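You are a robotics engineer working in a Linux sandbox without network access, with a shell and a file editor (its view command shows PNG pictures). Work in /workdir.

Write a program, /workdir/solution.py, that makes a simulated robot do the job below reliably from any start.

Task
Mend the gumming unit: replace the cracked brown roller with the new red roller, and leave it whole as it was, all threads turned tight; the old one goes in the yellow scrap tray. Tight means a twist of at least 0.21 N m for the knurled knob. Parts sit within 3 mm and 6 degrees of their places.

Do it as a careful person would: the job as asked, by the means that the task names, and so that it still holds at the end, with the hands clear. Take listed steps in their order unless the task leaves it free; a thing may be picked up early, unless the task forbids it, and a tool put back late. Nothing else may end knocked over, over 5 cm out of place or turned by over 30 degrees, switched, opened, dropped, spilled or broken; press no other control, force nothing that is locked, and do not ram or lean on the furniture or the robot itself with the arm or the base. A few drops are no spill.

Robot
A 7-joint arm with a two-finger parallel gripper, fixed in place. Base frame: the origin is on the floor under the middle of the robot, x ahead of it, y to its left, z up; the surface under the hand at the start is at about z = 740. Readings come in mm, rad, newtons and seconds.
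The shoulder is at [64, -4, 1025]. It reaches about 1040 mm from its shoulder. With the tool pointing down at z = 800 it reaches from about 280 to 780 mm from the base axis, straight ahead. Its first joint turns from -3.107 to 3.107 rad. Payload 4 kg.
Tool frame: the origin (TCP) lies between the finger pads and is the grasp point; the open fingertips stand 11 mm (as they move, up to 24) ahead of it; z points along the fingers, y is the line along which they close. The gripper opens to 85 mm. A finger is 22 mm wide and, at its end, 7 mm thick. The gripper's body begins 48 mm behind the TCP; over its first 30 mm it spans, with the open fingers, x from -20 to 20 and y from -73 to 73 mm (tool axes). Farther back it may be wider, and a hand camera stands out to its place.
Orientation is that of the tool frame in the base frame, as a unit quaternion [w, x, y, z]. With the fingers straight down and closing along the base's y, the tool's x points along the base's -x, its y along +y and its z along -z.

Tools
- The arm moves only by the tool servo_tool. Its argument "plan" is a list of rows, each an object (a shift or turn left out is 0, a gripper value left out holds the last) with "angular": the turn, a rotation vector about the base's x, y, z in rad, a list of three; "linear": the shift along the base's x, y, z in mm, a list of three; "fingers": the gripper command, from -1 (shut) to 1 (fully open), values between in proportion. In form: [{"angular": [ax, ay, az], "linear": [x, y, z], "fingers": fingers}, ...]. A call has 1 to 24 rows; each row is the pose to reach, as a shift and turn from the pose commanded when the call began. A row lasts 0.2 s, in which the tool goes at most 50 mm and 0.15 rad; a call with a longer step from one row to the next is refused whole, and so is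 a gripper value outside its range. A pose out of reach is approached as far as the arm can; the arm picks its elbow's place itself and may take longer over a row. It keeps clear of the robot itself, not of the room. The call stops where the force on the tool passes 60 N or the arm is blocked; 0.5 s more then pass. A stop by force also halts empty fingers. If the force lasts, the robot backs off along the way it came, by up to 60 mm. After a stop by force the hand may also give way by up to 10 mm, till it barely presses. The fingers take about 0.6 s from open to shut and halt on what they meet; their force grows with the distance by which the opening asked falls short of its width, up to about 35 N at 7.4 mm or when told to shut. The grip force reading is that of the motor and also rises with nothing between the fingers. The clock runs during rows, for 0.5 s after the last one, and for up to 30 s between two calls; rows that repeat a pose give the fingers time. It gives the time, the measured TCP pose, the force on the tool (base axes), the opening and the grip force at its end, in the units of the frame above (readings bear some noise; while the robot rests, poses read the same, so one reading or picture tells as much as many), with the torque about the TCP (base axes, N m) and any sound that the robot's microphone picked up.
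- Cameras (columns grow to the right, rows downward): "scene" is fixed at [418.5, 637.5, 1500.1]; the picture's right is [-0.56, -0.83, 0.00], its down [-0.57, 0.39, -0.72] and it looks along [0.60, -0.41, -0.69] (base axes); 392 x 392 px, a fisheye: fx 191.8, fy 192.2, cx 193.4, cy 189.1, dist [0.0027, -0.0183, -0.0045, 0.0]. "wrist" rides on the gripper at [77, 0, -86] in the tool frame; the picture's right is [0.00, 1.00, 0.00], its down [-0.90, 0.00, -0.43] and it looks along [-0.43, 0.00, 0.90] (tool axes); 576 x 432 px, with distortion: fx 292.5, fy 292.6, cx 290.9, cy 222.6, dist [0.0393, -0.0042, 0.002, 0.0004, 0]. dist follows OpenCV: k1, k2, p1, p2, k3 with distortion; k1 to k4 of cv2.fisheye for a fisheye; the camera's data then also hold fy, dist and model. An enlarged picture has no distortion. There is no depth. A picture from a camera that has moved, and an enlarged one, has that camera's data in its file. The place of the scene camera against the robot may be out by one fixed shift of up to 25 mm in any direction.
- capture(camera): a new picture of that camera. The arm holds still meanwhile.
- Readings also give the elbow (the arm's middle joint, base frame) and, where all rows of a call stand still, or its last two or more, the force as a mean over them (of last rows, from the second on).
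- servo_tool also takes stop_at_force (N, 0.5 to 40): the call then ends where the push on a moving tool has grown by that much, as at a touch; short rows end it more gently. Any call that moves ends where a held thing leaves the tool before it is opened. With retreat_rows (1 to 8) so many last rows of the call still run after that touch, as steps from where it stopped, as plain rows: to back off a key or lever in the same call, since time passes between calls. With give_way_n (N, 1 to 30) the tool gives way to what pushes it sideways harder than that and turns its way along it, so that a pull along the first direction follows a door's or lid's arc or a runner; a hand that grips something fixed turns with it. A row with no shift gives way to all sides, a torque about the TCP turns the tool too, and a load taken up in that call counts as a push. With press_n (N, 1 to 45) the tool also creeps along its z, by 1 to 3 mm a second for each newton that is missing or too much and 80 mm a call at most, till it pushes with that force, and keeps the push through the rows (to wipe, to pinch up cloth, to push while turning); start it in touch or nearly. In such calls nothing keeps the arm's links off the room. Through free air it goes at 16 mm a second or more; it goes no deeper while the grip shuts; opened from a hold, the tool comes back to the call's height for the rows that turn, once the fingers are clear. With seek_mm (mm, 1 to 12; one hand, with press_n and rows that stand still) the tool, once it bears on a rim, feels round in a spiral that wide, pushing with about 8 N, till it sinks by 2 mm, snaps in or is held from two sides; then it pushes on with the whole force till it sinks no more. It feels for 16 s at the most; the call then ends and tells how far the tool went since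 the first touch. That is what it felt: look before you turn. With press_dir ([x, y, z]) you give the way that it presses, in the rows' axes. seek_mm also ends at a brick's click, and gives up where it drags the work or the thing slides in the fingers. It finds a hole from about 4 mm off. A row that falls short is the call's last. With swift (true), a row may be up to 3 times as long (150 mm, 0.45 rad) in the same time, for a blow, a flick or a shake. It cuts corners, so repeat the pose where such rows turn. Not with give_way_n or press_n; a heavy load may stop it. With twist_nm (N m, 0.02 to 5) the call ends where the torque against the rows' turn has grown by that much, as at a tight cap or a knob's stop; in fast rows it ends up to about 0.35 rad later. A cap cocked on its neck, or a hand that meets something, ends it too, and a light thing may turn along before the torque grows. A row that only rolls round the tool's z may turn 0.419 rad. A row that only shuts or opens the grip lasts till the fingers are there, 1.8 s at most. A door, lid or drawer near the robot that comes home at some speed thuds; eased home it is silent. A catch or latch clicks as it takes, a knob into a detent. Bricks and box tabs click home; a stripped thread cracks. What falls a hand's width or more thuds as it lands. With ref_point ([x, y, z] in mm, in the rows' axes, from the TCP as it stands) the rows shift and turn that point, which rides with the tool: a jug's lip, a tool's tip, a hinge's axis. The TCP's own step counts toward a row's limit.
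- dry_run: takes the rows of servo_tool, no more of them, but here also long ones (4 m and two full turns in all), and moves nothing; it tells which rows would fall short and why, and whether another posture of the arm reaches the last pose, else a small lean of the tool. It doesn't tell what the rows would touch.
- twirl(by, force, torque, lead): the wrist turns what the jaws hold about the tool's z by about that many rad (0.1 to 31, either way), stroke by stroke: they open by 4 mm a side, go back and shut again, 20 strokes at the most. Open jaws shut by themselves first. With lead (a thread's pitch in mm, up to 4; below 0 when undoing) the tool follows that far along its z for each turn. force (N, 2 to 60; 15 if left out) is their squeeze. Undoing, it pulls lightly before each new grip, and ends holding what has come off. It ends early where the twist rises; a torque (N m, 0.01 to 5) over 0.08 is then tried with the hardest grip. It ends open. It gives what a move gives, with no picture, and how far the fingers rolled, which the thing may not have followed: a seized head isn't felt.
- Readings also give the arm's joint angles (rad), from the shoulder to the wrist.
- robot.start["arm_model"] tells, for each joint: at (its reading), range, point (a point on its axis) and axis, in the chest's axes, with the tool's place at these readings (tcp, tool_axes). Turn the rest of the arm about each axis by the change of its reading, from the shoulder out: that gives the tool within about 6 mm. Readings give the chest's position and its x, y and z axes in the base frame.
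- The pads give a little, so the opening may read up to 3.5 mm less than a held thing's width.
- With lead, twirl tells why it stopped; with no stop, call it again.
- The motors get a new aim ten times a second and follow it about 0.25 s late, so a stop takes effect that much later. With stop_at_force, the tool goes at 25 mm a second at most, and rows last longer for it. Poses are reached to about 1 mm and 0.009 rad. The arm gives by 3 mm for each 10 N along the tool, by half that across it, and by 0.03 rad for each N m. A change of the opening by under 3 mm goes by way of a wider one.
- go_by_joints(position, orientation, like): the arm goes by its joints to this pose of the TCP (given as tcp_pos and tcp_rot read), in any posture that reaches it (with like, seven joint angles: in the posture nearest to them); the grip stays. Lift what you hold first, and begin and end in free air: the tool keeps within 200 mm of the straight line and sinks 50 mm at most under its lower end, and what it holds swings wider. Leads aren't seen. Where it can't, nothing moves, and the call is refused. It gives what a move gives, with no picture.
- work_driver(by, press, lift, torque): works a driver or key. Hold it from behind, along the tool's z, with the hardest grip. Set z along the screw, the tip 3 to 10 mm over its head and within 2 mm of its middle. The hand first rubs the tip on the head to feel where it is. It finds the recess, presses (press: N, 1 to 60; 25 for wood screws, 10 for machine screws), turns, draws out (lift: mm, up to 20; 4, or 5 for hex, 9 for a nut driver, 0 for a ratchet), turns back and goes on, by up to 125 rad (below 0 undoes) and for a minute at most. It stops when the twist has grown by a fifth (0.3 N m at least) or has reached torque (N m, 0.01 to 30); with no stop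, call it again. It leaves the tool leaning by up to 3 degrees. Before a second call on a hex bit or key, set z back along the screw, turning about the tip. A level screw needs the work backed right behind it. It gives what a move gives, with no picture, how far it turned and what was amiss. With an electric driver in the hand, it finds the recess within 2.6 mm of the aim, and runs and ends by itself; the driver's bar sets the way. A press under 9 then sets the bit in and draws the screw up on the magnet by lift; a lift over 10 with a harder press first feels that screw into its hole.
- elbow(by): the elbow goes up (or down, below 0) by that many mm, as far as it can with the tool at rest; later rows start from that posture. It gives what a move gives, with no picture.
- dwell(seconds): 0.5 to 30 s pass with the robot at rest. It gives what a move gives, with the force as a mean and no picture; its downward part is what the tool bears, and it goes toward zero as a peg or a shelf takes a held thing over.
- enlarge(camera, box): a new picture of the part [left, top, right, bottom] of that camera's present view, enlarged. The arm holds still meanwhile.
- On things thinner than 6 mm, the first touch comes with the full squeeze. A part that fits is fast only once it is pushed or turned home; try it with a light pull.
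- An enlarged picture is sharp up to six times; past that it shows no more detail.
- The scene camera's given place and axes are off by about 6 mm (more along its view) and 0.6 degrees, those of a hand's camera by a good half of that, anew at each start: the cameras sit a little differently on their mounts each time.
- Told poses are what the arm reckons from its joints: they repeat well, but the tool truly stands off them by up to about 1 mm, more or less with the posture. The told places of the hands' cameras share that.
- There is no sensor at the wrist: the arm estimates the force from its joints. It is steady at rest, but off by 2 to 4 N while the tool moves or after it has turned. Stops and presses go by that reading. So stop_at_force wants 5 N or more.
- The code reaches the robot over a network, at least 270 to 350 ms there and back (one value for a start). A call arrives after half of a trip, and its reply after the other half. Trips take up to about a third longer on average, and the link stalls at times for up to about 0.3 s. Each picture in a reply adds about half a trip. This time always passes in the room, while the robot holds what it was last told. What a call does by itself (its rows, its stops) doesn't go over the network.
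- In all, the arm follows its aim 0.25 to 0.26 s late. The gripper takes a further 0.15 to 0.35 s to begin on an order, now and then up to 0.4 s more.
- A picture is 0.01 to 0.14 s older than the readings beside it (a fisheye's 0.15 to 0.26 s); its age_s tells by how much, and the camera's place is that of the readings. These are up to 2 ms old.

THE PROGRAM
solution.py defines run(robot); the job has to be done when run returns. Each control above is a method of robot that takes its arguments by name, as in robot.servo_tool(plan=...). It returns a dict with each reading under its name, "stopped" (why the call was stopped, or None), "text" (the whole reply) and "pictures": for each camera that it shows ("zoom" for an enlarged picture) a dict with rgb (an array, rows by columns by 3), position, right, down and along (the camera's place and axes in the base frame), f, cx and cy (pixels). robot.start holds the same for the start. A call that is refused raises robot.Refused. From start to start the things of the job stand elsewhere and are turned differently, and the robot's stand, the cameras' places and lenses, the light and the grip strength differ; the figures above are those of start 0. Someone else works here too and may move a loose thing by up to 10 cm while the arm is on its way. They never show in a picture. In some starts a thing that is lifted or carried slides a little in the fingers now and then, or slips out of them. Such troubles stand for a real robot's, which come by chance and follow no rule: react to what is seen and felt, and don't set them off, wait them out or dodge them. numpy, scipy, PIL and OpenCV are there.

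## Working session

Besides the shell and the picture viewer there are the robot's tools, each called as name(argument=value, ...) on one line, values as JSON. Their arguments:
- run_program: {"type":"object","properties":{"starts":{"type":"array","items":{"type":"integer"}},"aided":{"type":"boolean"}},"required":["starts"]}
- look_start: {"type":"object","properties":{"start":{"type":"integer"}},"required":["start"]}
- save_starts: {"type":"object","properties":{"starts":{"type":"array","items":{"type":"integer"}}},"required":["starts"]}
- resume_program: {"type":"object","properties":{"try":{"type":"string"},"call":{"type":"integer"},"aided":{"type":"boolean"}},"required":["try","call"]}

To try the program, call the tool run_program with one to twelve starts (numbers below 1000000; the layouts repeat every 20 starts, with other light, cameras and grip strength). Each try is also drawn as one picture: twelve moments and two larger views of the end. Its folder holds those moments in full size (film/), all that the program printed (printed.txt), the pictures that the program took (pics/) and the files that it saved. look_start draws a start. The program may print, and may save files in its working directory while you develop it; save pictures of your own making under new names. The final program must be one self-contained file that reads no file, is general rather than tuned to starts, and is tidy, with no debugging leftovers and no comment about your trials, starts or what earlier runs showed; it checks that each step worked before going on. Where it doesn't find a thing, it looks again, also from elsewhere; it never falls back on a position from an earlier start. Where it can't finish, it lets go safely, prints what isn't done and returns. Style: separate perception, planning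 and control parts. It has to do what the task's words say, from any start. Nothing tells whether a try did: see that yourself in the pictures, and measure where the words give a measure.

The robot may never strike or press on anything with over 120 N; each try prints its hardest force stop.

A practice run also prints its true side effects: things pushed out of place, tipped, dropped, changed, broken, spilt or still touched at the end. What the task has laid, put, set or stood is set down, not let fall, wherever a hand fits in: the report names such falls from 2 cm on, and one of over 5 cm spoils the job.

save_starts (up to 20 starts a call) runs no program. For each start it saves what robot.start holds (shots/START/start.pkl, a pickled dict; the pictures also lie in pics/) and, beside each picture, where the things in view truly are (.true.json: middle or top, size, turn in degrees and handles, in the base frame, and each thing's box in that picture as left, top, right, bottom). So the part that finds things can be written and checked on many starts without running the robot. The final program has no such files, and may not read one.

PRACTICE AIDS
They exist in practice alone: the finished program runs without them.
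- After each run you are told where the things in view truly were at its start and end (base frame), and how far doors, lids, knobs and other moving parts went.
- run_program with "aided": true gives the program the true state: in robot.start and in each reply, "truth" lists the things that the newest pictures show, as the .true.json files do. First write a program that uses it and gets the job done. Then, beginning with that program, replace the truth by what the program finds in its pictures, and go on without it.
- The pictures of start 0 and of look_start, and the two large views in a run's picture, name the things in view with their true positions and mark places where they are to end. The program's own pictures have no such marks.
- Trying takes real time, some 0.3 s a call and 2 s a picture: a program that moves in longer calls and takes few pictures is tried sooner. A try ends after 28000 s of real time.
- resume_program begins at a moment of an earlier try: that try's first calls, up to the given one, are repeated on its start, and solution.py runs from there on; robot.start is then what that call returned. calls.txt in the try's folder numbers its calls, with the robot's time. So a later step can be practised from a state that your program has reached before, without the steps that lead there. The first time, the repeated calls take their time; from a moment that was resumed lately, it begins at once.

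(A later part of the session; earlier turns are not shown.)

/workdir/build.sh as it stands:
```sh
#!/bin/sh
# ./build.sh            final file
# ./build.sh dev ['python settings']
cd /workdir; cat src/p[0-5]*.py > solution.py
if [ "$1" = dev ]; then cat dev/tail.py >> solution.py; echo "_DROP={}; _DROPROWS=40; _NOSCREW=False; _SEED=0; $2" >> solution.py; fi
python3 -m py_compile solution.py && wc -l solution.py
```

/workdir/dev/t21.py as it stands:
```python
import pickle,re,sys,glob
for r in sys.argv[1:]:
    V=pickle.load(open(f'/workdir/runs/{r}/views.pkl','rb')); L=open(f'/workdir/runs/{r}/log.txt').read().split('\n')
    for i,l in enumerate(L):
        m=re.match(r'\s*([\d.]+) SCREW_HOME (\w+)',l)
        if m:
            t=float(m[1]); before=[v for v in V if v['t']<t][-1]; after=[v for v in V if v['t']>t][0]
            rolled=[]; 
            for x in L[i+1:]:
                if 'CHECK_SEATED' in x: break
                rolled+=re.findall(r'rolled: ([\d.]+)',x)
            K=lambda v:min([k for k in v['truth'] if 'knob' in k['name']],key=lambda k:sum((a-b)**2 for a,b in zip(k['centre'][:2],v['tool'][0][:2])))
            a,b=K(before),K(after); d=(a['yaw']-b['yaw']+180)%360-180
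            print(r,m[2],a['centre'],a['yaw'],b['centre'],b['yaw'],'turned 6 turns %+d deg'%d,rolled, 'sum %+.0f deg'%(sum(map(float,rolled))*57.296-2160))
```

resume_program(try="036_start105", call=405, aided=true)

```text
start 105: the program ran to its end; ended at 1652 s after 79 calls; force stops 0; side effects: none; picture: runs/037_start105/film.png
truly, at the start (base frame, mm): red roller middle [155.0, -696.0, 764.0], turned -154.0 degrees; blue roller middle [346.0, -474.0, 814.0], turned -135.0 degrees; bearing keeper middle [421.0, -400.0, 833.0], turned -135.0 degrees; bearing keeper middle [272.0, -548.0, 833.0], turned -135.0 degrees; knurled knob middle [402.0, -381.0, 849.0], turned -135.0 degrees; knurled knob middle [253.0, -529.0, 849.0], turned -135.0 degrees; cracked brown roller middle [346.0, -474.0, 778.0], turned -135.0 degrees; scrap top [629.0, -276.0, 744.0], turned -135.0 degrees; roller frame middle [346.0, -474.0, 796.0], turned -135.0 degrees
truly, at the end (base frame, mm): red roller middle [345.0, -474.0, 778.0], turned -135.0 degrees; blue roller middle [346.0, -474.0, 814.0], turned -135.0 degrees; bearing keeper middle [271.0, -548.0, 833.0], turned -135.0 degrees; knurled knob middle [253.0, -529.0, 849.0], turned 63.0 degrees; roller frame middle [346.0, -474.0, 796.0], turned -135.0 degrees; roller cradle middle [211.0, -694.0, 755.0], turned -38.0 degrees; roller leaflet middle [555.0, -724.0, 873.0], turned -139.0 degrees; pin block middle [127.0, -891.0, 759.0], turned -135.0 degrees
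knob [ 401. -380.  849.] grip 41.8 
 tighten: free [-0.12, -0.2, -0.22, -0.29] held [0.1, 0.25, -0.01, 0.14, 0.12, 0.01, -0.14, 0.06] knob turned -21.0 -> -22.0 
 undo: free [0.22, 0.18, 0.19, 0.11] held [0.19, 0.16, 0.17, 0.06, 0.08, 0.1, 0.24, 0.33] -> -21.0
knob [ 253. -529.  849.] grip 41.3 
 tighten: free [-0.06, -0.02, -0.03, -0.08] held [-0.04, 0.02, 0.14, 0.25, 0.26, 0.29, 0.13, -0.03] knob turned 53.0 -> 48.0 
 undo: free [0.37, 0.27, 0.23, 0.29] held [0.53, 0.58, 0.73, 0.69, 0.64, 0.51, 0.39, 0.41] -> 63.0
```

```bash
cd /workdir; cat runs/028_start*/printed.txt | cut -c1-260 | head -50; sed -n '/^def _run0/,$p' runs/028_start0/solution.py | head -40; cd dev; python3 t21.py 026_start7 026_start4 026_start13
```

```text
y0 -90.0
T 0.05 loose -92  | -4 r1.24 MET  | -2 r0.00 MET  | +0 r0.00 MET 
T 0.12 loose -91  | +6 r1.66 MET  | +7 r0.00 MET  | +9 r0.02 MET 
T 0.2 loose -83  | +18 r1.66 MET  | +24 r0.02 MET  | +26 r0.00 MET 
T 0.28 loose -66  | +30 r1.66 MET  | +38 r0.02 MET  | +41 r0.02 MET 
T 0.36 loose -50  | +32 r1.24 MET  | +35 r0.02 MET  | +38 r0.02 MET 
T 0.36 loose -54  | +40 r1.24 MET  | +43 r0.02 MET  | +45 r0.02 MET 
T 0.36 loose -45  | +39 r1.24 MET  | +42 r0.02 MET  | +43 r0.02 MET 
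T 0.45 loose -47  | +48 r2.02 MET  | +49 r0.02 MET  | +49 r0.02 MET 
T 0.45 loose -36  | +49 r3.14   | +49 r0.51 MET  | +50 r0.02 MET 
T 0.45 loose -35  | +49 r1.24 MET  | +50 r0.02 MET  | +50 r0.02 MET 
T 0.55 loose -36  | +50 r3.14   | +50 r0.28 MET  | +52 r3.14  
T 0.55 loose -38  | +50 r2.27 MET  | +52 r3.14   | +54 r3.14  
T 0.7 loose -26  | +51 r3.14   | +52 r3.14   | +53 r2.20 MET 
T 1.0 loose -31  | +49 r3.14   | +51 r3.14   | +52 r3.14  
y0 -45.0
T 0.05 loose -92  | -4 r1.24 MET  | -2 r0.00 MET  | -1 r0.00 MET 
T 0.12 loose -93  | +4 r1.24 MET  | +5 r0.02 MET  | +8 r0.02 MET 
T 0.2 loose -84  | +10 r1.66 MET  | +14 r0.04 MET  | +18 r0.02 MET 
T 0.28 loose -73  | +22 r1.24 MET  | +24 r0.02 MET  | +25 r0.02 MET 
T 0.36 loose -67  | +29 r1.24 MET  | +32 r0.02 MET  | +35 r0.02 MET 
T 0.36 loose -57  | +38 r1.24 MET  | +41 r0.02 MET  | +44 r0.02 MET 
T 0.36 loose -47  | +46 r1.24 MET  | +48 r0.02 MET  | +49 r0.02 MET 
T 0.45 loose -40  | +51 r2.01 MET  | +51 r0.02 MET  | +51 r0.02 MET 
T 0.45 loose -35  | +51 r1.22 MET  | +51 r0.02 MET  | +51 r0.02 MET 
T 0.45 loose -35  | +48 r1.24 MET  | +50 r0.02 MET  | +51 r0.02 MET 
T 0.55 loose -36  | +51 r2.02 MET  | +54 r3.14   | +54 r0.56 MET 
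T 0.55 loose -31  | +52 r3.14   | +53 r0.19 MET  | +53 r0.02 MET 
T 0.7 loose -31  | +52 r3.14   | +55 r3.14   | +57 r3.14  
T 1.0 loose -13  | +52 r3.14   | +54 r3.14   | +55 r3.14  
y0 -90.0
T 0.05 loose -92  | -12 r1.24 MET  | -3 r0.04 MET  | +1 r0.02 MET 
T 0.12 loose -91  | +2 r1.26 MET  | +4 r0.04 MET  | +7 r0.02 MET 
T 0.2 loose -85  | +16 r1.66 MET  | +21 r0.04 MET  | +23 r0.02 MET 
T 0.28 loose -69  | +29 r1.66 MET  | +38 r0.02 MET  | +41 r0.02 MET 
T 0.36 loose -51  | +43 r1.24 MET  | +45 r0.02 MET  | +46 r0.02 MET 
T 0.36 loose -43  | +41 r1.24 MET  | +43 r0.02 MET  | +46 r0.02 MET 
T 0.36 loose -45  | +39 r1.24 MET  | +42 r0.02 MET  | +45 r0.02 MET 
T 0.45 loose -45  | +46 r2.01 MET  | +47 r0.02 MET  | +47 r0.02 MET 
T 0.45 loose -38  | +46 r1.24 MET  | +47 r0.02 MET  | +47 r0.02 MET 
T 0.45 loose -39  | +47 r3.14   | +49 r3.14   | +50 r0.30 MET 
T 0.55 loose -38  | +48 r3.14   | +48 r0.30 MET  | +51 r1.73 MET 
T 0.55 loose -24  | +48 r3.14   | +48 r0.02 MET  | +49 r0.02 MET 
T 0.7 loose -38  | +49 r3.14   | +50 r3.14   | +52 r3.14  
T 1.0 loose -9  | +50 r2.43 it turns too hard, or the strokes slip, at about 0.70 N m  | +52 r3.14   | +53 r3.14  
026_start7 right [505.0, -198.0, 886.0] 144.0 [503.0, -195.0, 849.0] 108.0 turned 6 turns +36 deg ['12.566', '12.566', '12.566', '0.017', '0.017'] sum +2 deg
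026_start7 left [503.0, 13.0, 886.0] 84.0 [503.0, 15.0, 849.0] 41.0 turned 6 turns +43 deg ['12.566', '12.566', '12.566', '0.14', '0.017'] sum +9 deg
026_start4 right [553.0, -195.0, 886.0] 138.0 [553.0, -195.0, 849.0] 106.0 turned 6 turns +32 deg ['12.566', '12.566', '12.566', '0.192', '0.035'] sum +13 deg
026_start4 left [553.0, 15.0, 887.0] 115.0 [553.0, 15.0, 849.0] 81.0 turned 6 turns +34 deg ['12.566', '12.566', '12.566', '0.297', '0.017'] sum +18 deg
026_start13 right [599.0, 324.0, 886.0] -46.0 [599.0, 324.0, 849.0] -76.0 turned 6 turns +30 deg ['12.566', '12.566', '12.566', '0.192', '0.367'] sum +32 deg
026_start13 left [451.0, 472.0, 887.0] 134.0 [451.0, 472.0, 849.0] 106.0 turned 6 turns +28 deg ['12.566', '12.566', '12.566', '0.192', '0.035'] sum +13 deg
```

```bash
cd /workdir; ./build.sh dev
```

```text
1846 solution.py
```

run_program(starts=[110,111,112,113,114,115,116,117,118,119,120,121], aided=true)

```text
start 110: the program ran to its end; ended at 1396 s after 337 calls; force stops 0; side effects: none; picture: runs/038_start110/film.png
truly, at the start (base frame, mm): red roller middle [640.0, -198.0, 758.0], turned -3.0 degrees; blue roller middle [630.0, -40.0, 814.0], turned -90.0 degrees; bearing keeper middle [630.0, 65.0, 833.0], turned -90.0 degrees; bearing keeper middle [630.0, -145.0, 833.0], turned -90.0 degrees; knurled knob middle [603.0, 65.0, 849.0], turned -90.0 degrees; knurled knob middle [603.0, -145.0, 849.0], turned -90.0 degrees; cracked brown roller middle [630.0, -40.0, 778.0], turned -90.0 degrees; scrap top [638.0, 163.0, 744.0], turned -90.0 degrees; yellow scrap tray middle [638.0, 163.0, 755.0], turned -90.0 degrees
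truly, at the end (base frame, mm): red roller middle [629.0, -40.0, 778.0], turned -90.0 degrees; blue roller middle [628.0, -40.0, 814.0], turned -90.0 degrees; bearing keeper middle [628.0, 65.0, 833.0], turned -90.0 degrees; bearing keeper middle [629.0, -145.0, 833.0], turned -90.0 degrees; knurled knob middle [602.0, 65.0, 849.0], turned 48.0 degrees; knurled knob middle [602.0, -145.0, 849.0], turned 104.0 degrees; cracked brown roller middle [637.0, 163.0, 762.0], turned 180.0 degrees; scrap top [638.0, 163.0, 744.0], turned -90.0 degrees; yellow scrap tray middle [638.0, 163.0, 755.0], turned -90.0 degrees; roller frame middle [629.0, -40.0, 796.0], turned -90.0 degrees; roller leaflet middle [926.0, -91.0, 873.0], turned -94.0 degrees
truly, parts that move: bench scale tare button slides from 0 (shut) to 2 (open) mm: -0 at the start, -0 to -0 on the way, -0 at the end
The unit is mended.

start 111: the program ran to its end; ended at 1402 s after 343 calls; force stops 0; side effects: none; picture: runs/038_start111/film.png
truly, at the start (base frame, mm): red roller middle [582.0, -449.0, 767.0], turned -5.0 degrees; blue roller middle [630.0, -140.0, 814.0], turned -90.0 degrees; bearing keeper middle [630.0, -35.0, 833.0], turned -90.0 degrees; bearing keeper middle [630.0, -245.0, 833.0], turned -90.0 degrees; knurled knob middle [603.0, -35.0, 849.0], turned -90.0 degrees; knurled knob middle [603.0, -245.0, 849.0], turned -90.0 degrees; cracked brown roller middle [630.0, -140.0, 778.0], turned -90.0 degrees; scrap top [690.0, 200.0, 744.0], turned -90.0 degrees; roller frame middle [630.0, -140.0, 796.0], turned -90.0 degrees
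truly, at the end (base frame, mm): red roller middle [630.0, -140.0, 778.0], turned -90.0 degrees; blue roller middle [630.0, -139.0, 814.0], turned -90.0 degrees; bearing keeper middle [630.0, -34.0, 833.0], turned -90.0 degrees; bearing keeper middle [630.0, -244.0, 833.0], turned -90.0 degrees; knurled knob middle [603.0, -35.0, 849.0], turned 42.0 degrees; knurled knob middle [603.0, -245.0, 849.0], turned 101.0 degrees; cracked brown roller middle [691.0, 201.0, 762.0], turned 180.0 degrees; scrap top [690.0, 200.0, 744.0], turned -90.0 degrees; yellow scrap tray middle [690.0, 200.0, 755.0], turned -90.0 degrees; roller frame middle [630.0, -140.0, 796.0], turned -90.0 degrees
take off the left keeper: it slipped out of the fingers
The unit is mended.

start 112: the program ran to its end; ended at 1381 s after 321 calls; force stops 0; side effects: none; picture: runs/038_start112/film.png
truly, at the start (base frame, mm): red roller middle [575.0, -381.0, 764.0], turned -18.0 degrees; blue roller middle [530.0, -140.0, 814.0], turned -90.0 degrees; bearing keeper middle [530.0, -35.0, 833.0], turned -90.0 degrees; bearing keeper middle [530.0, -245.0, 833.0], turned -90.0 degrees; knurled knob middle [503.0, -35.0, 849.0], turned -90.0 degrees; knurled knob middle [503.0, -245.0, 849.0], turned -90.0 degrees; cracked brown roller middle [530.0, -140.0, 778.0], turned -90.0 degrees; scrap top [590.0, 200.0, 744.0], turned -90.0 degrees; roller frame middle [530.0, -140.0, 796.0], turned -90.0 degrees; roller cradle middle [588.0, -404.0, 755.0], turned 10.0 degrees
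truly, at the end (base frame, mm): red roller middle [530.0, -141.0, 778.0], turned -90.0 degrees; blue roller middle [530.0, -141.0, 814.0], turned -90.0 degrees; bearing keeper middle [530.0, -35.0, 833.0], turned -90.0 degrees; bearing keeper middle [530.0, -245.0, 833.0], turned -90.0 degrees; knurled knob middle [503.0, -35.0, 849.0], turned 130.0 degrees; knurled knob middle [503.0, -245.0, 849.0], turned 102.0 degrees; cracked brown roller middle [592.0, 200.0, 762.0], turned 0.0 degrees; scrap top [591.0, 200.0, 744.0], turned -90.0 degrees; yellow scrap tray middle [591.0, 200.0, 755.0], turned -90.0 degrees; roller frame middle [530.0, -140.0, 796.0], turned -90.0 degrees; roller leaflet middle [848.0, -163.0, 873.0], turned -88.0 degrees
take off the left knob: it slipped out of the fingers
The unit is mended.

start 113: the program ran to its end; ended at 1401 s after 330 calls; force stops 0; side effects: none; picture: runs/038_start113/film.png
truly, at the start (base frame, mm): red roller middle [731.0, 158.0, 767.0], turned 39.0 degrees; blue roller middle [544.0, 417.0, 814.0], turned -45.0 degrees; bearing keeper middle [470.0, 491.0, 833.0], turned -45.0 degrees; bearing keeper middle [619.0, 343.0, 833.0], turned -45.0 degrees; knurled knob middle [600.0, 324.0, 849.0], turned -45.0 degrees; cracked brown roller middle [544.0, 417.0, 778.0], turned -45.0 degrees; scrap top [346.0, 700.0, 744.0], turned -45.0 degrees
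truly, at the end (base frame, mm): red roller middle [544.0, 417.0, 778.0], turned 135.0 degrees; blue roller middle [544.0, 418.0, 814.0], turned -45.0 degrees; bearing keeper middle [470.0, 492.0, 833.0], turned -45.0 degrees; knurled knob middle [451.0, 472.0, 849.0], turned 94.0 degrees; cracked brown roller middle [346.0, 700.0, 762.0], turned -135.0 degrees; scrap top [346.0, 700.0, 744.0], turned -45.0 degrees; yellow scrap tray middle [346.0, 700.0, 755.0], turned -45.0 degrees; roller frame middle [544.0, 417.0, 796.0], turned -45.0 degrees
fit the right keeper: it slipped out of the fingers
The unit is mended.

start 114: the program ran to its end; ended at 1424 s after 336 calls; force stops 0; side effects: none; picture: runs/038_start114/film.png
truly, at the start (base frame, mm): red roller middle [604.0, -345.0, 767.0], turned 12.0 degrees; blue roller middle [580.0, -40.0, 814.0], turned -90.0 degrees; bearing keeper middle [580.0, 65.0, 833.0], turned -90.0 degrees; bearing keeper middle [580.0, -145.0, 833.0], turned -90.0 degrees; knurled knob middle [553.0, 65.0, 849.0], turned -90.0 degrees; knurled knob middle [553.0, -145.0, 849.0], turned -90.0 degrees; cracked brown roller middle [580.0, -40.0, 778.0], turned -90.0 degrees; scrap top [640.0, 300.0, 744.0], turned -90.0 degrees; yellow scrap tray middle [640.0, 300.0, 755.0], turned -90.0 degrees; roller frame middle [580.0, -40.0, 796.0], turned -90.0 degrees; roller leaflet middle [795.0, 8.0, 873.0], turned -89.0 degrees
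truly, at the end (base frame, mm): red roller middle [580.0, -40.0, 778.0], turned 90.0 degrees; blue roller middle [580.0, -41.0, 814.0], turned -90.0 degrees; bearing keeper middle [580.0, 65.0, 833.0], turned -90.0 degrees; bearing keeper middle [580.0, -145.0, 833.0], turned -90.0 degrees; knurled knob middle [553.0, 65.0, 849.0], turned 51.0 degrees; cracked brown roller middle [642.0, 299.0, 762.0], turned 0.0 degrees; scrap top [641.0, 300.0, 744.0], turned -90.0 degrees; yellow scrap tray middle [641.0, 300.0, 755.0], turned -90.0 degrees; roller leaflet middle [795.0, 8.0, 873.0], turned -89.0 degrees; roller frame middle [580.0, -40.0, 796.0], turned -90.0 degrees
The unit is mended.

start 115: the program ran to its end; ended at 1355 s after 311 calls; force stops 0; side effects: none; picture: runs/038_start115/film.png
truly, at the start (base frame, mm): red roller middle [564.0, -410.0, 764.0], turned -99.0 degrees; blue roller middle [530.0, -140.0, 814.0], turned -90.0 degrees; bearing keeper middle [530.0, -35.0, 833.0], turned -90.0 degrees; bearing keeper middle [530.0, -245.0, 833.0], turned -90.0 degrees; knurled knob middle [503.0, -35.0, 849.0], turned -90.0 degrees; knurled knob middle [503.0, -245.0, 849.0], turned -90.0 degrees; cracked brown roller middle [530.0, -140.0, 778.0], turned -90.0 degrees; scrap top [590.0, 200.0, 744.0], turned -90.0 degrees; punch die middle [480.0, -590.0, 750.0], turned 90.0 degrees; roller cradle middle [580.0, -410.0, 755.0], turned 0.0 degrees; roller frame middle [530.0, -140.0, 796.0], turned -90.0 degrees
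truly, at the end (base frame, mm): red roller middle [530.0, -139.0, 778.0], turned -90.0 degrees; blue roller middle [529.0, -140.0, 814.0], turned -90.0 degrees; bearing keeper middle [529.0, -35.0, 833.0], turned -90.0 degrees; bearing keeper middle [529.0, -245.0, 833.0], turned -90.0 degrees; knurled knob middle [502.0, -35.0, 849.0], turned 47.0 degrees; knurled knob middle [503.0, -245.0, 849.0], turned 102.0 degrees; cracked brown roller middle [589.0, 200.0, 762.0], turned 0.0 degrees; scrap top [590.0, 200.0, 744.0], turned -90.0 degrees; yellow scrap tray middle [590.0, 200.0, 755.0], turned -90.0 degrees; roller frame middle [529.0, -140.0, 796.0], turned -90.0 degrees; roller leaflet middle [849.0, -155.0, 873.0], turned -82.0 degrees
The unit is mended.

start 116: the program ran to its end; ended at 1651 s after 455 calls; force stops 0; side effects: none; picture: runs/038_start116/film.png
truly, at the start (base frame, mm): red roller middle [524.0, -414.0, 764.0], turned 120.0 degrees; blue roller middle [580.0, -140.0, 814.0], turned -90.0 degrees; bearing keeper middle [580.0, -35.0, 833.0], turned -90.0 degrees; bearing keeper middle [580.0, -245.0, 833.0], turned -90.0 degrees; knurled knob middle [553.0, -35.0, 849.0], turned -90.0 degrees; knurled knob middle [553.0, -245.0, 849.0], turned -90.0 degrees; cracked brown roller middle [580.0, -140.0, 778.0], turned -90.0 degrees; scrap top [640.0, 200.0, 744.0], turned -90.0 degrees; roller frame middle [580.0, -140.0, 796.0], turned -90.0 degrees; yellow scrap tray middle [640.0, 200.0, 755.0], turned -90.0 degrees
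truly, at the end (base frame, mm): red roller middle [580.0, -141.0, 778.0], turned 90.0 degrees; blue roller middle [580.0, -140.0, 814.0], turned -90.0 degrees; bearing keeper middle [579.0, -35.0, 833.0], turned -90.0 degrees; bearing keeper middle [580.0, -245.0, 833.0], turned -90.0 degrees; knurled knob middle [553.0, -35.0, 849.0], turned 48.0 degrees; knurled knob middle [553.0, -245.0, 849.0], turned 103.0 degrees; cracked brown roller middle [641.0, 200.0, 762.0], turned 0.0 degrees; scrap top [641.0, 200.0, 744.0], turned -90.0 degrees; yellow scrap tray middle [641.0, 200.0, 755.0], turned -90.0 degrees; roller leaflet middle [799.0, -108.0, 873.0], turned -84.0 degrees; roller frame middle [580.0, -140.0, 796.0], turned -90.0 degrees
take off the right keeper: it slipped out of the fingers
put the brown roller in the scrap tray: it slipped out of the fingers
fit the red roller: it slipped out of the fingers
fit the red roller: it slipped out of the fingers
fit the right keeper: the fingers shut to 0.0 mm, not on the part
The unit is mended.

start 117: the program ran to its end; ended at 1402 s after 329 calls; force stops 0; side effects: none; picture: runs/038_start117/film.png
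truly, at the start (base frame, mm): red roller middle [489.0, -60.0, 758.0], turned -63.0 degrees; blue roller middle [630.0, -40.0, 814.0], turned -90.0 degrees; bearing keeper middle [630.0, 65.0, 833.0], turned -90.0 degrees; bearing keeper middle [630.0, -145.0, 833.0], turned -90.0 degrees; knurled knob middle [603.0, 65.0, 849.0], turned -90.0 degrees; knurled knob middle [603.0, -145.0, 849.0], turned -90.0 degrees; cracked brown roller middle [630.0, -40.0, 778.0], turned -90.0 degrees; scrap top [690.0, 300.0, 744.0], turned -90.0 degrees
truly, at the end (base frame, mm): red roller middle [630.0, -41.0, 778.0], turned -90.0 degrees; blue roller middle [630.0, -39.0, 814.0], turned -90.0 degrees; bearing keeper middle [630.0, 65.0, 833.0], turned -90.0 degrees; bearing keeper middle [630.0, -145.0, 833.0], turned -90.0 degrees; knurled knob middle [603.0, 65.0, 849.0], turned 49.0 degrees; knurled knob middle [603.0, -145.0, 849.0], turned -132.0 degrees; cracked brown roller middle [689.0, 300.0, 762.0], turned 0.0 degrees; scrap top [690.0, 300.0, 744.0], turned -90.0 degrees; yellow scrap tray middle [690.0, 300.0, 755.0], turned -90.0 degrees; roller frame middle [630.0, -40.0, 796.0], turned -90.0 degrees
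The unit is mended.

start 118: the program ran to its end; ended at 1367 s after 325 calls; force stops 0; side effects: none; picture: runs/038_start118/film.png
truly, at the start (base frame, mm): red roller middle [513.0, -436.0, 764.0], turned -146.0 degrees; blue roller middle [630.0, -140.0, 814.0], turned -90.0 degrees; bearing keeper middle [630.0, -35.0, 833.0], turned -90.0 degrees; bearing keeper middle [630.0, -245.0, 833.0], turned -90.0 degrees; knurled knob middle [603.0, -35.0, 849.0], turned -90.0 degrees; knurled knob middle [603.0, -245.0, 849.0], turned -90.0 degrees; cracked brown roller middle [630.0, -140.0, 778.0], turned -90.0 degrees; scrap top [690.0, 200.0, 744.0], turned -90.0 degrees; roller frame middle [630.0, -140.0, 796.0], turned -90.0 degrees
truly, at the end (base frame, mm): red roller middle [630.0, -140.0, 778.0], turned -90.0 degrees; blue roller middle [630.0, -140.0, 814.0], turned -90.0 degrees; bearing keeper middle [630.0, -34.0, 833.0], turned -90.0 degrees; bearing keeper middle [630.0, -245.0, 833.0], turned -90.0 degrees; knurled knob middle [603.0, -35.0, 849.0], turned 57.0 degrees; knurled knob middle [603.0, -245.0, 849.0], turned 105.0 degrees; cracked brown roller middle [695.0, 201.0, 762.0], turned 180.0 degrees; scrap top [691.0, 200.0, 744.0], turned -90.0 degrees; yellow scrap tray middle [691.0, 200.0, 755.0], turned -90.0 degrees; roller frame middle [630.0, -140.0, 796.0], turned -90.0 degrees; roller leaflet middle [876.0, -195.0, 873.0], turned -84.0 degrees
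The unit is mended.

start 119: the program ran to its end; ended at 1409 s after 339 calls; force stops 0; side effects: none; picture: runs/038_start119/film.png
truly, at the start (base frame, mm): red roller middle [443.0, -341.0, 764.0], turned -141.0 degrees; blue roller middle [580.0, -40.0, 814.0], turned -90.0 degrees; bearing keeper middle [580.0, 65.0, 833.0], turned -90.0 degrees; bearing keeper middle [580.0, -145.0, 833.0], turned -90.0 degrees; knurled knob middle [553.0, 65.0, 849.0], turned -90.0 degrees; knurled knob middle [553.0, -145.0, 849.0], turned -90.0 degrees; cracked brown roller middle [580.0, -40.0, 778.0], turned -90.0 degrees; scrap top [640.0, 300.0, 744.0], turned -90.0 degrees; roller cradle middle [498.0, -346.0, 755.0], turned -24.0 degrees; roller frame middle [580.0, -40.0, 796.0], turned -90.0 degrees; punch die middle [530.0, -490.0, 750.0], turned 90.0 degrees; spacer middle [610.0, -480.0, 747.0], turned 90.0 degrees; punch die middle [530.0, -550.0, 750.0], turned 90.0 degrees; spacer middle [610.0, -540.0, 747.0], turned 90.0 degrees; punch pin middle [720.0, -510.0, 773.0], turned 90.0 degrees; pin block middle [720.0, -490.0, 759.0], turned -90.0 degrees
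truly, at the end (base frame, mm): red roller middle [579.0, -41.0, 778.0], turned -90.0 degrees; blue roller middle [579.0, -39.0, 814.0], turned -90.0 degrees; bearing keeper middle [578.0, 65.0, 833.0], turned -90.0 degrees; bearing keeper middle [579.0, -145.0, 833.0], turned -90.0 degrees; knurled knob middle [552.0, 65.0, 849.0], turned 51.0 degrees; knurled knob middle [553.0, -145.0, 849.0], turned 104.0 degrees; cracked brown roller middle [639.0, 300.0, 762.0], turned 0.0 degrees; scrap top [640.0, 300.0, 744.0], turned -90.0 degrees; yellow scrap tray middle [640.0, 300.0, 755.0], turned -90.0 degrees; roller frame middle [579.0, -40.0, 796.0], turned -90.0 degrees
The unit is mended.

start 120: the program ran to its end; ended at 1609 s after 427 calls; force stops 0; side effects: none; picture: runs/038_start120/film.png
truly, at the start (base frame, mm): red roller middle [413.0, -92.0, 758.0], turned -79.0 degrees; blue roller middle [580.0, -40.0, 814.0], turned -90.0 degrees; bearing keeper middle [580.0, 65.0, 833.0], turned -90.0 degrees; bearing keeper middle [580.0, -145.0, 833.0], turned -90.0 degrees; knurled knob middle [553.0, 65.0, 849.0], turned -90.0 degrees; knurled knob middle [553.0, -145.0, 849.0], turned -90.0 degrees; cracked brown roller middle [580.0, -40.0, 778.0], turned -90.0 degrees; scrap top [640.0, 300.0, 744.0], turned -90.0 degrees; roller frame middle [580.0, -40.0, 796.0], turned -90.0 degrees; yellow scrap tray middle [640.0, 300.0, 755.0], turned -90.0 degrees
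truly, at the end (base frame, mm): red roller middle [580.0, -41.0, 778.0], turned -90.0 degrees; blue roller middle [580.0, -40.0, 814.0], turned -90.0 degrees; bearing keeper middle [580.0, 65.0, 833.0], turned -90.0 degrees; bearing keeper middle [580.0, -145.0, 833.0], turned -90.0 degrees; knurled knob middle [553.0, 65.0, 849.0], turned 27.0 degrees; knurled knob middle [553.0, -145.0, 849.0], turned 46.0 degrees; cracked brown roller middle [639.0, 299.0, 762.0], turned 0.0 degrees; scrap top [641.0, 301.0, 744.0], turned -90.0 degrees; yellow scrap tray middle [641.0, 301.0, 755.0], turned -90.0 degrees; roller frame middle [580.0, -40.0, 796.0], turned -90.0 degrees
take off the right knob: it slipped out of the fingers
put the brown roller in the scrap tray: it slipped out of the fingers
The unit is mended.

start 121: the program ran to its end; ended at 1474 s after 384 calls; force stops 0; side effects: none; picture: runs/038_start121/film.png
truly, at the start (base frame, mm): red roller middle [638.0, -426.0, 767.0], turned 12.0 degrees; blue roller middle [680.0, -90.0, 814.0], turned -90.0 degrees; bearing keeper middle [680.0, 15.0, 833.0], turned -90.0 degrees; bearing keeper middle [680.0, -195.0, 833.0], turned -90.0 degrees; knurled knob middle [653.0, 15.0, 849.0], turned -90.0 degrees; knurled knob middle [653.0, -195.0, 849.0], turned -90.0 degrees; cracked brown roller middle [680.0, -90.0, 778.0], turned -90.0 degrees; scrap top [740.0, 250.0, 744.0], turned -90.0 degrees; roller cradle middle [632.0, -396.0, 755.0], turned 12.0 degrees; roller frame middle [680.0, -90.0, 796.0], turned -90.0 degrees; punch die middle [630.0, -540.0, 750.0], turned 90.0 degrees
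truly, at the end (base frame, mm): red roller middle [679.0, -91.0, 778.0], turned 90.0 degrees; blue roller middle [679.0, -89.0, 814.0], turned -90.0 degrees; bearing keeper middle [680.0, 16.0, 833.0], turned -90.0 degrees; bearing keeper middle [679.0, -194.0, 833.0], turned -90.0 degrees; knurled knob middle [653.0, 15.0, 849.0], turned -140.0 degrees; cracked brown roller middle [741.0, 251.0, 762.0], turned 180.0 degrees; scrap top [741.0, 250.0, 744.0], turned -90.0 degrees; yellow scrap tray middle [741.0, 250.0, 755.0], turned -90.0 degrees; roller frame middle [680.0, -90.0, 796.0], turned -90.0 degrees
fit the blue roller: it slipped out of the fingers
fit the left keeper: the fingers shut to 0.0 mm, not on the part
The unit is mended.
```

```bash
cd /workdir && ./build.sh && cmp solution.py dev/final_v1.py && wc -l solution.py && ls src && ls runs | tail -30
```

```text
1751 solution.py
1751 solution.py
p0_head.py
p1_geometry.py
p2_perception.py
p3_planning.py
p4_control.py
p5_job.py
035_start18
035_start19
035_start2
035_start3
035_start5
035_start8
035_start9
036_start100
036_start101
036_start102
036_start103
036_start104
036_start105
036_start106
036_start107
036_start108
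036_start109
037_start105
038_start110
038_start111
038_start112
038_start113
038_start114
038_start115
038_start116
038_start117
038_start118
038_start119
038_start120
038_start121
```

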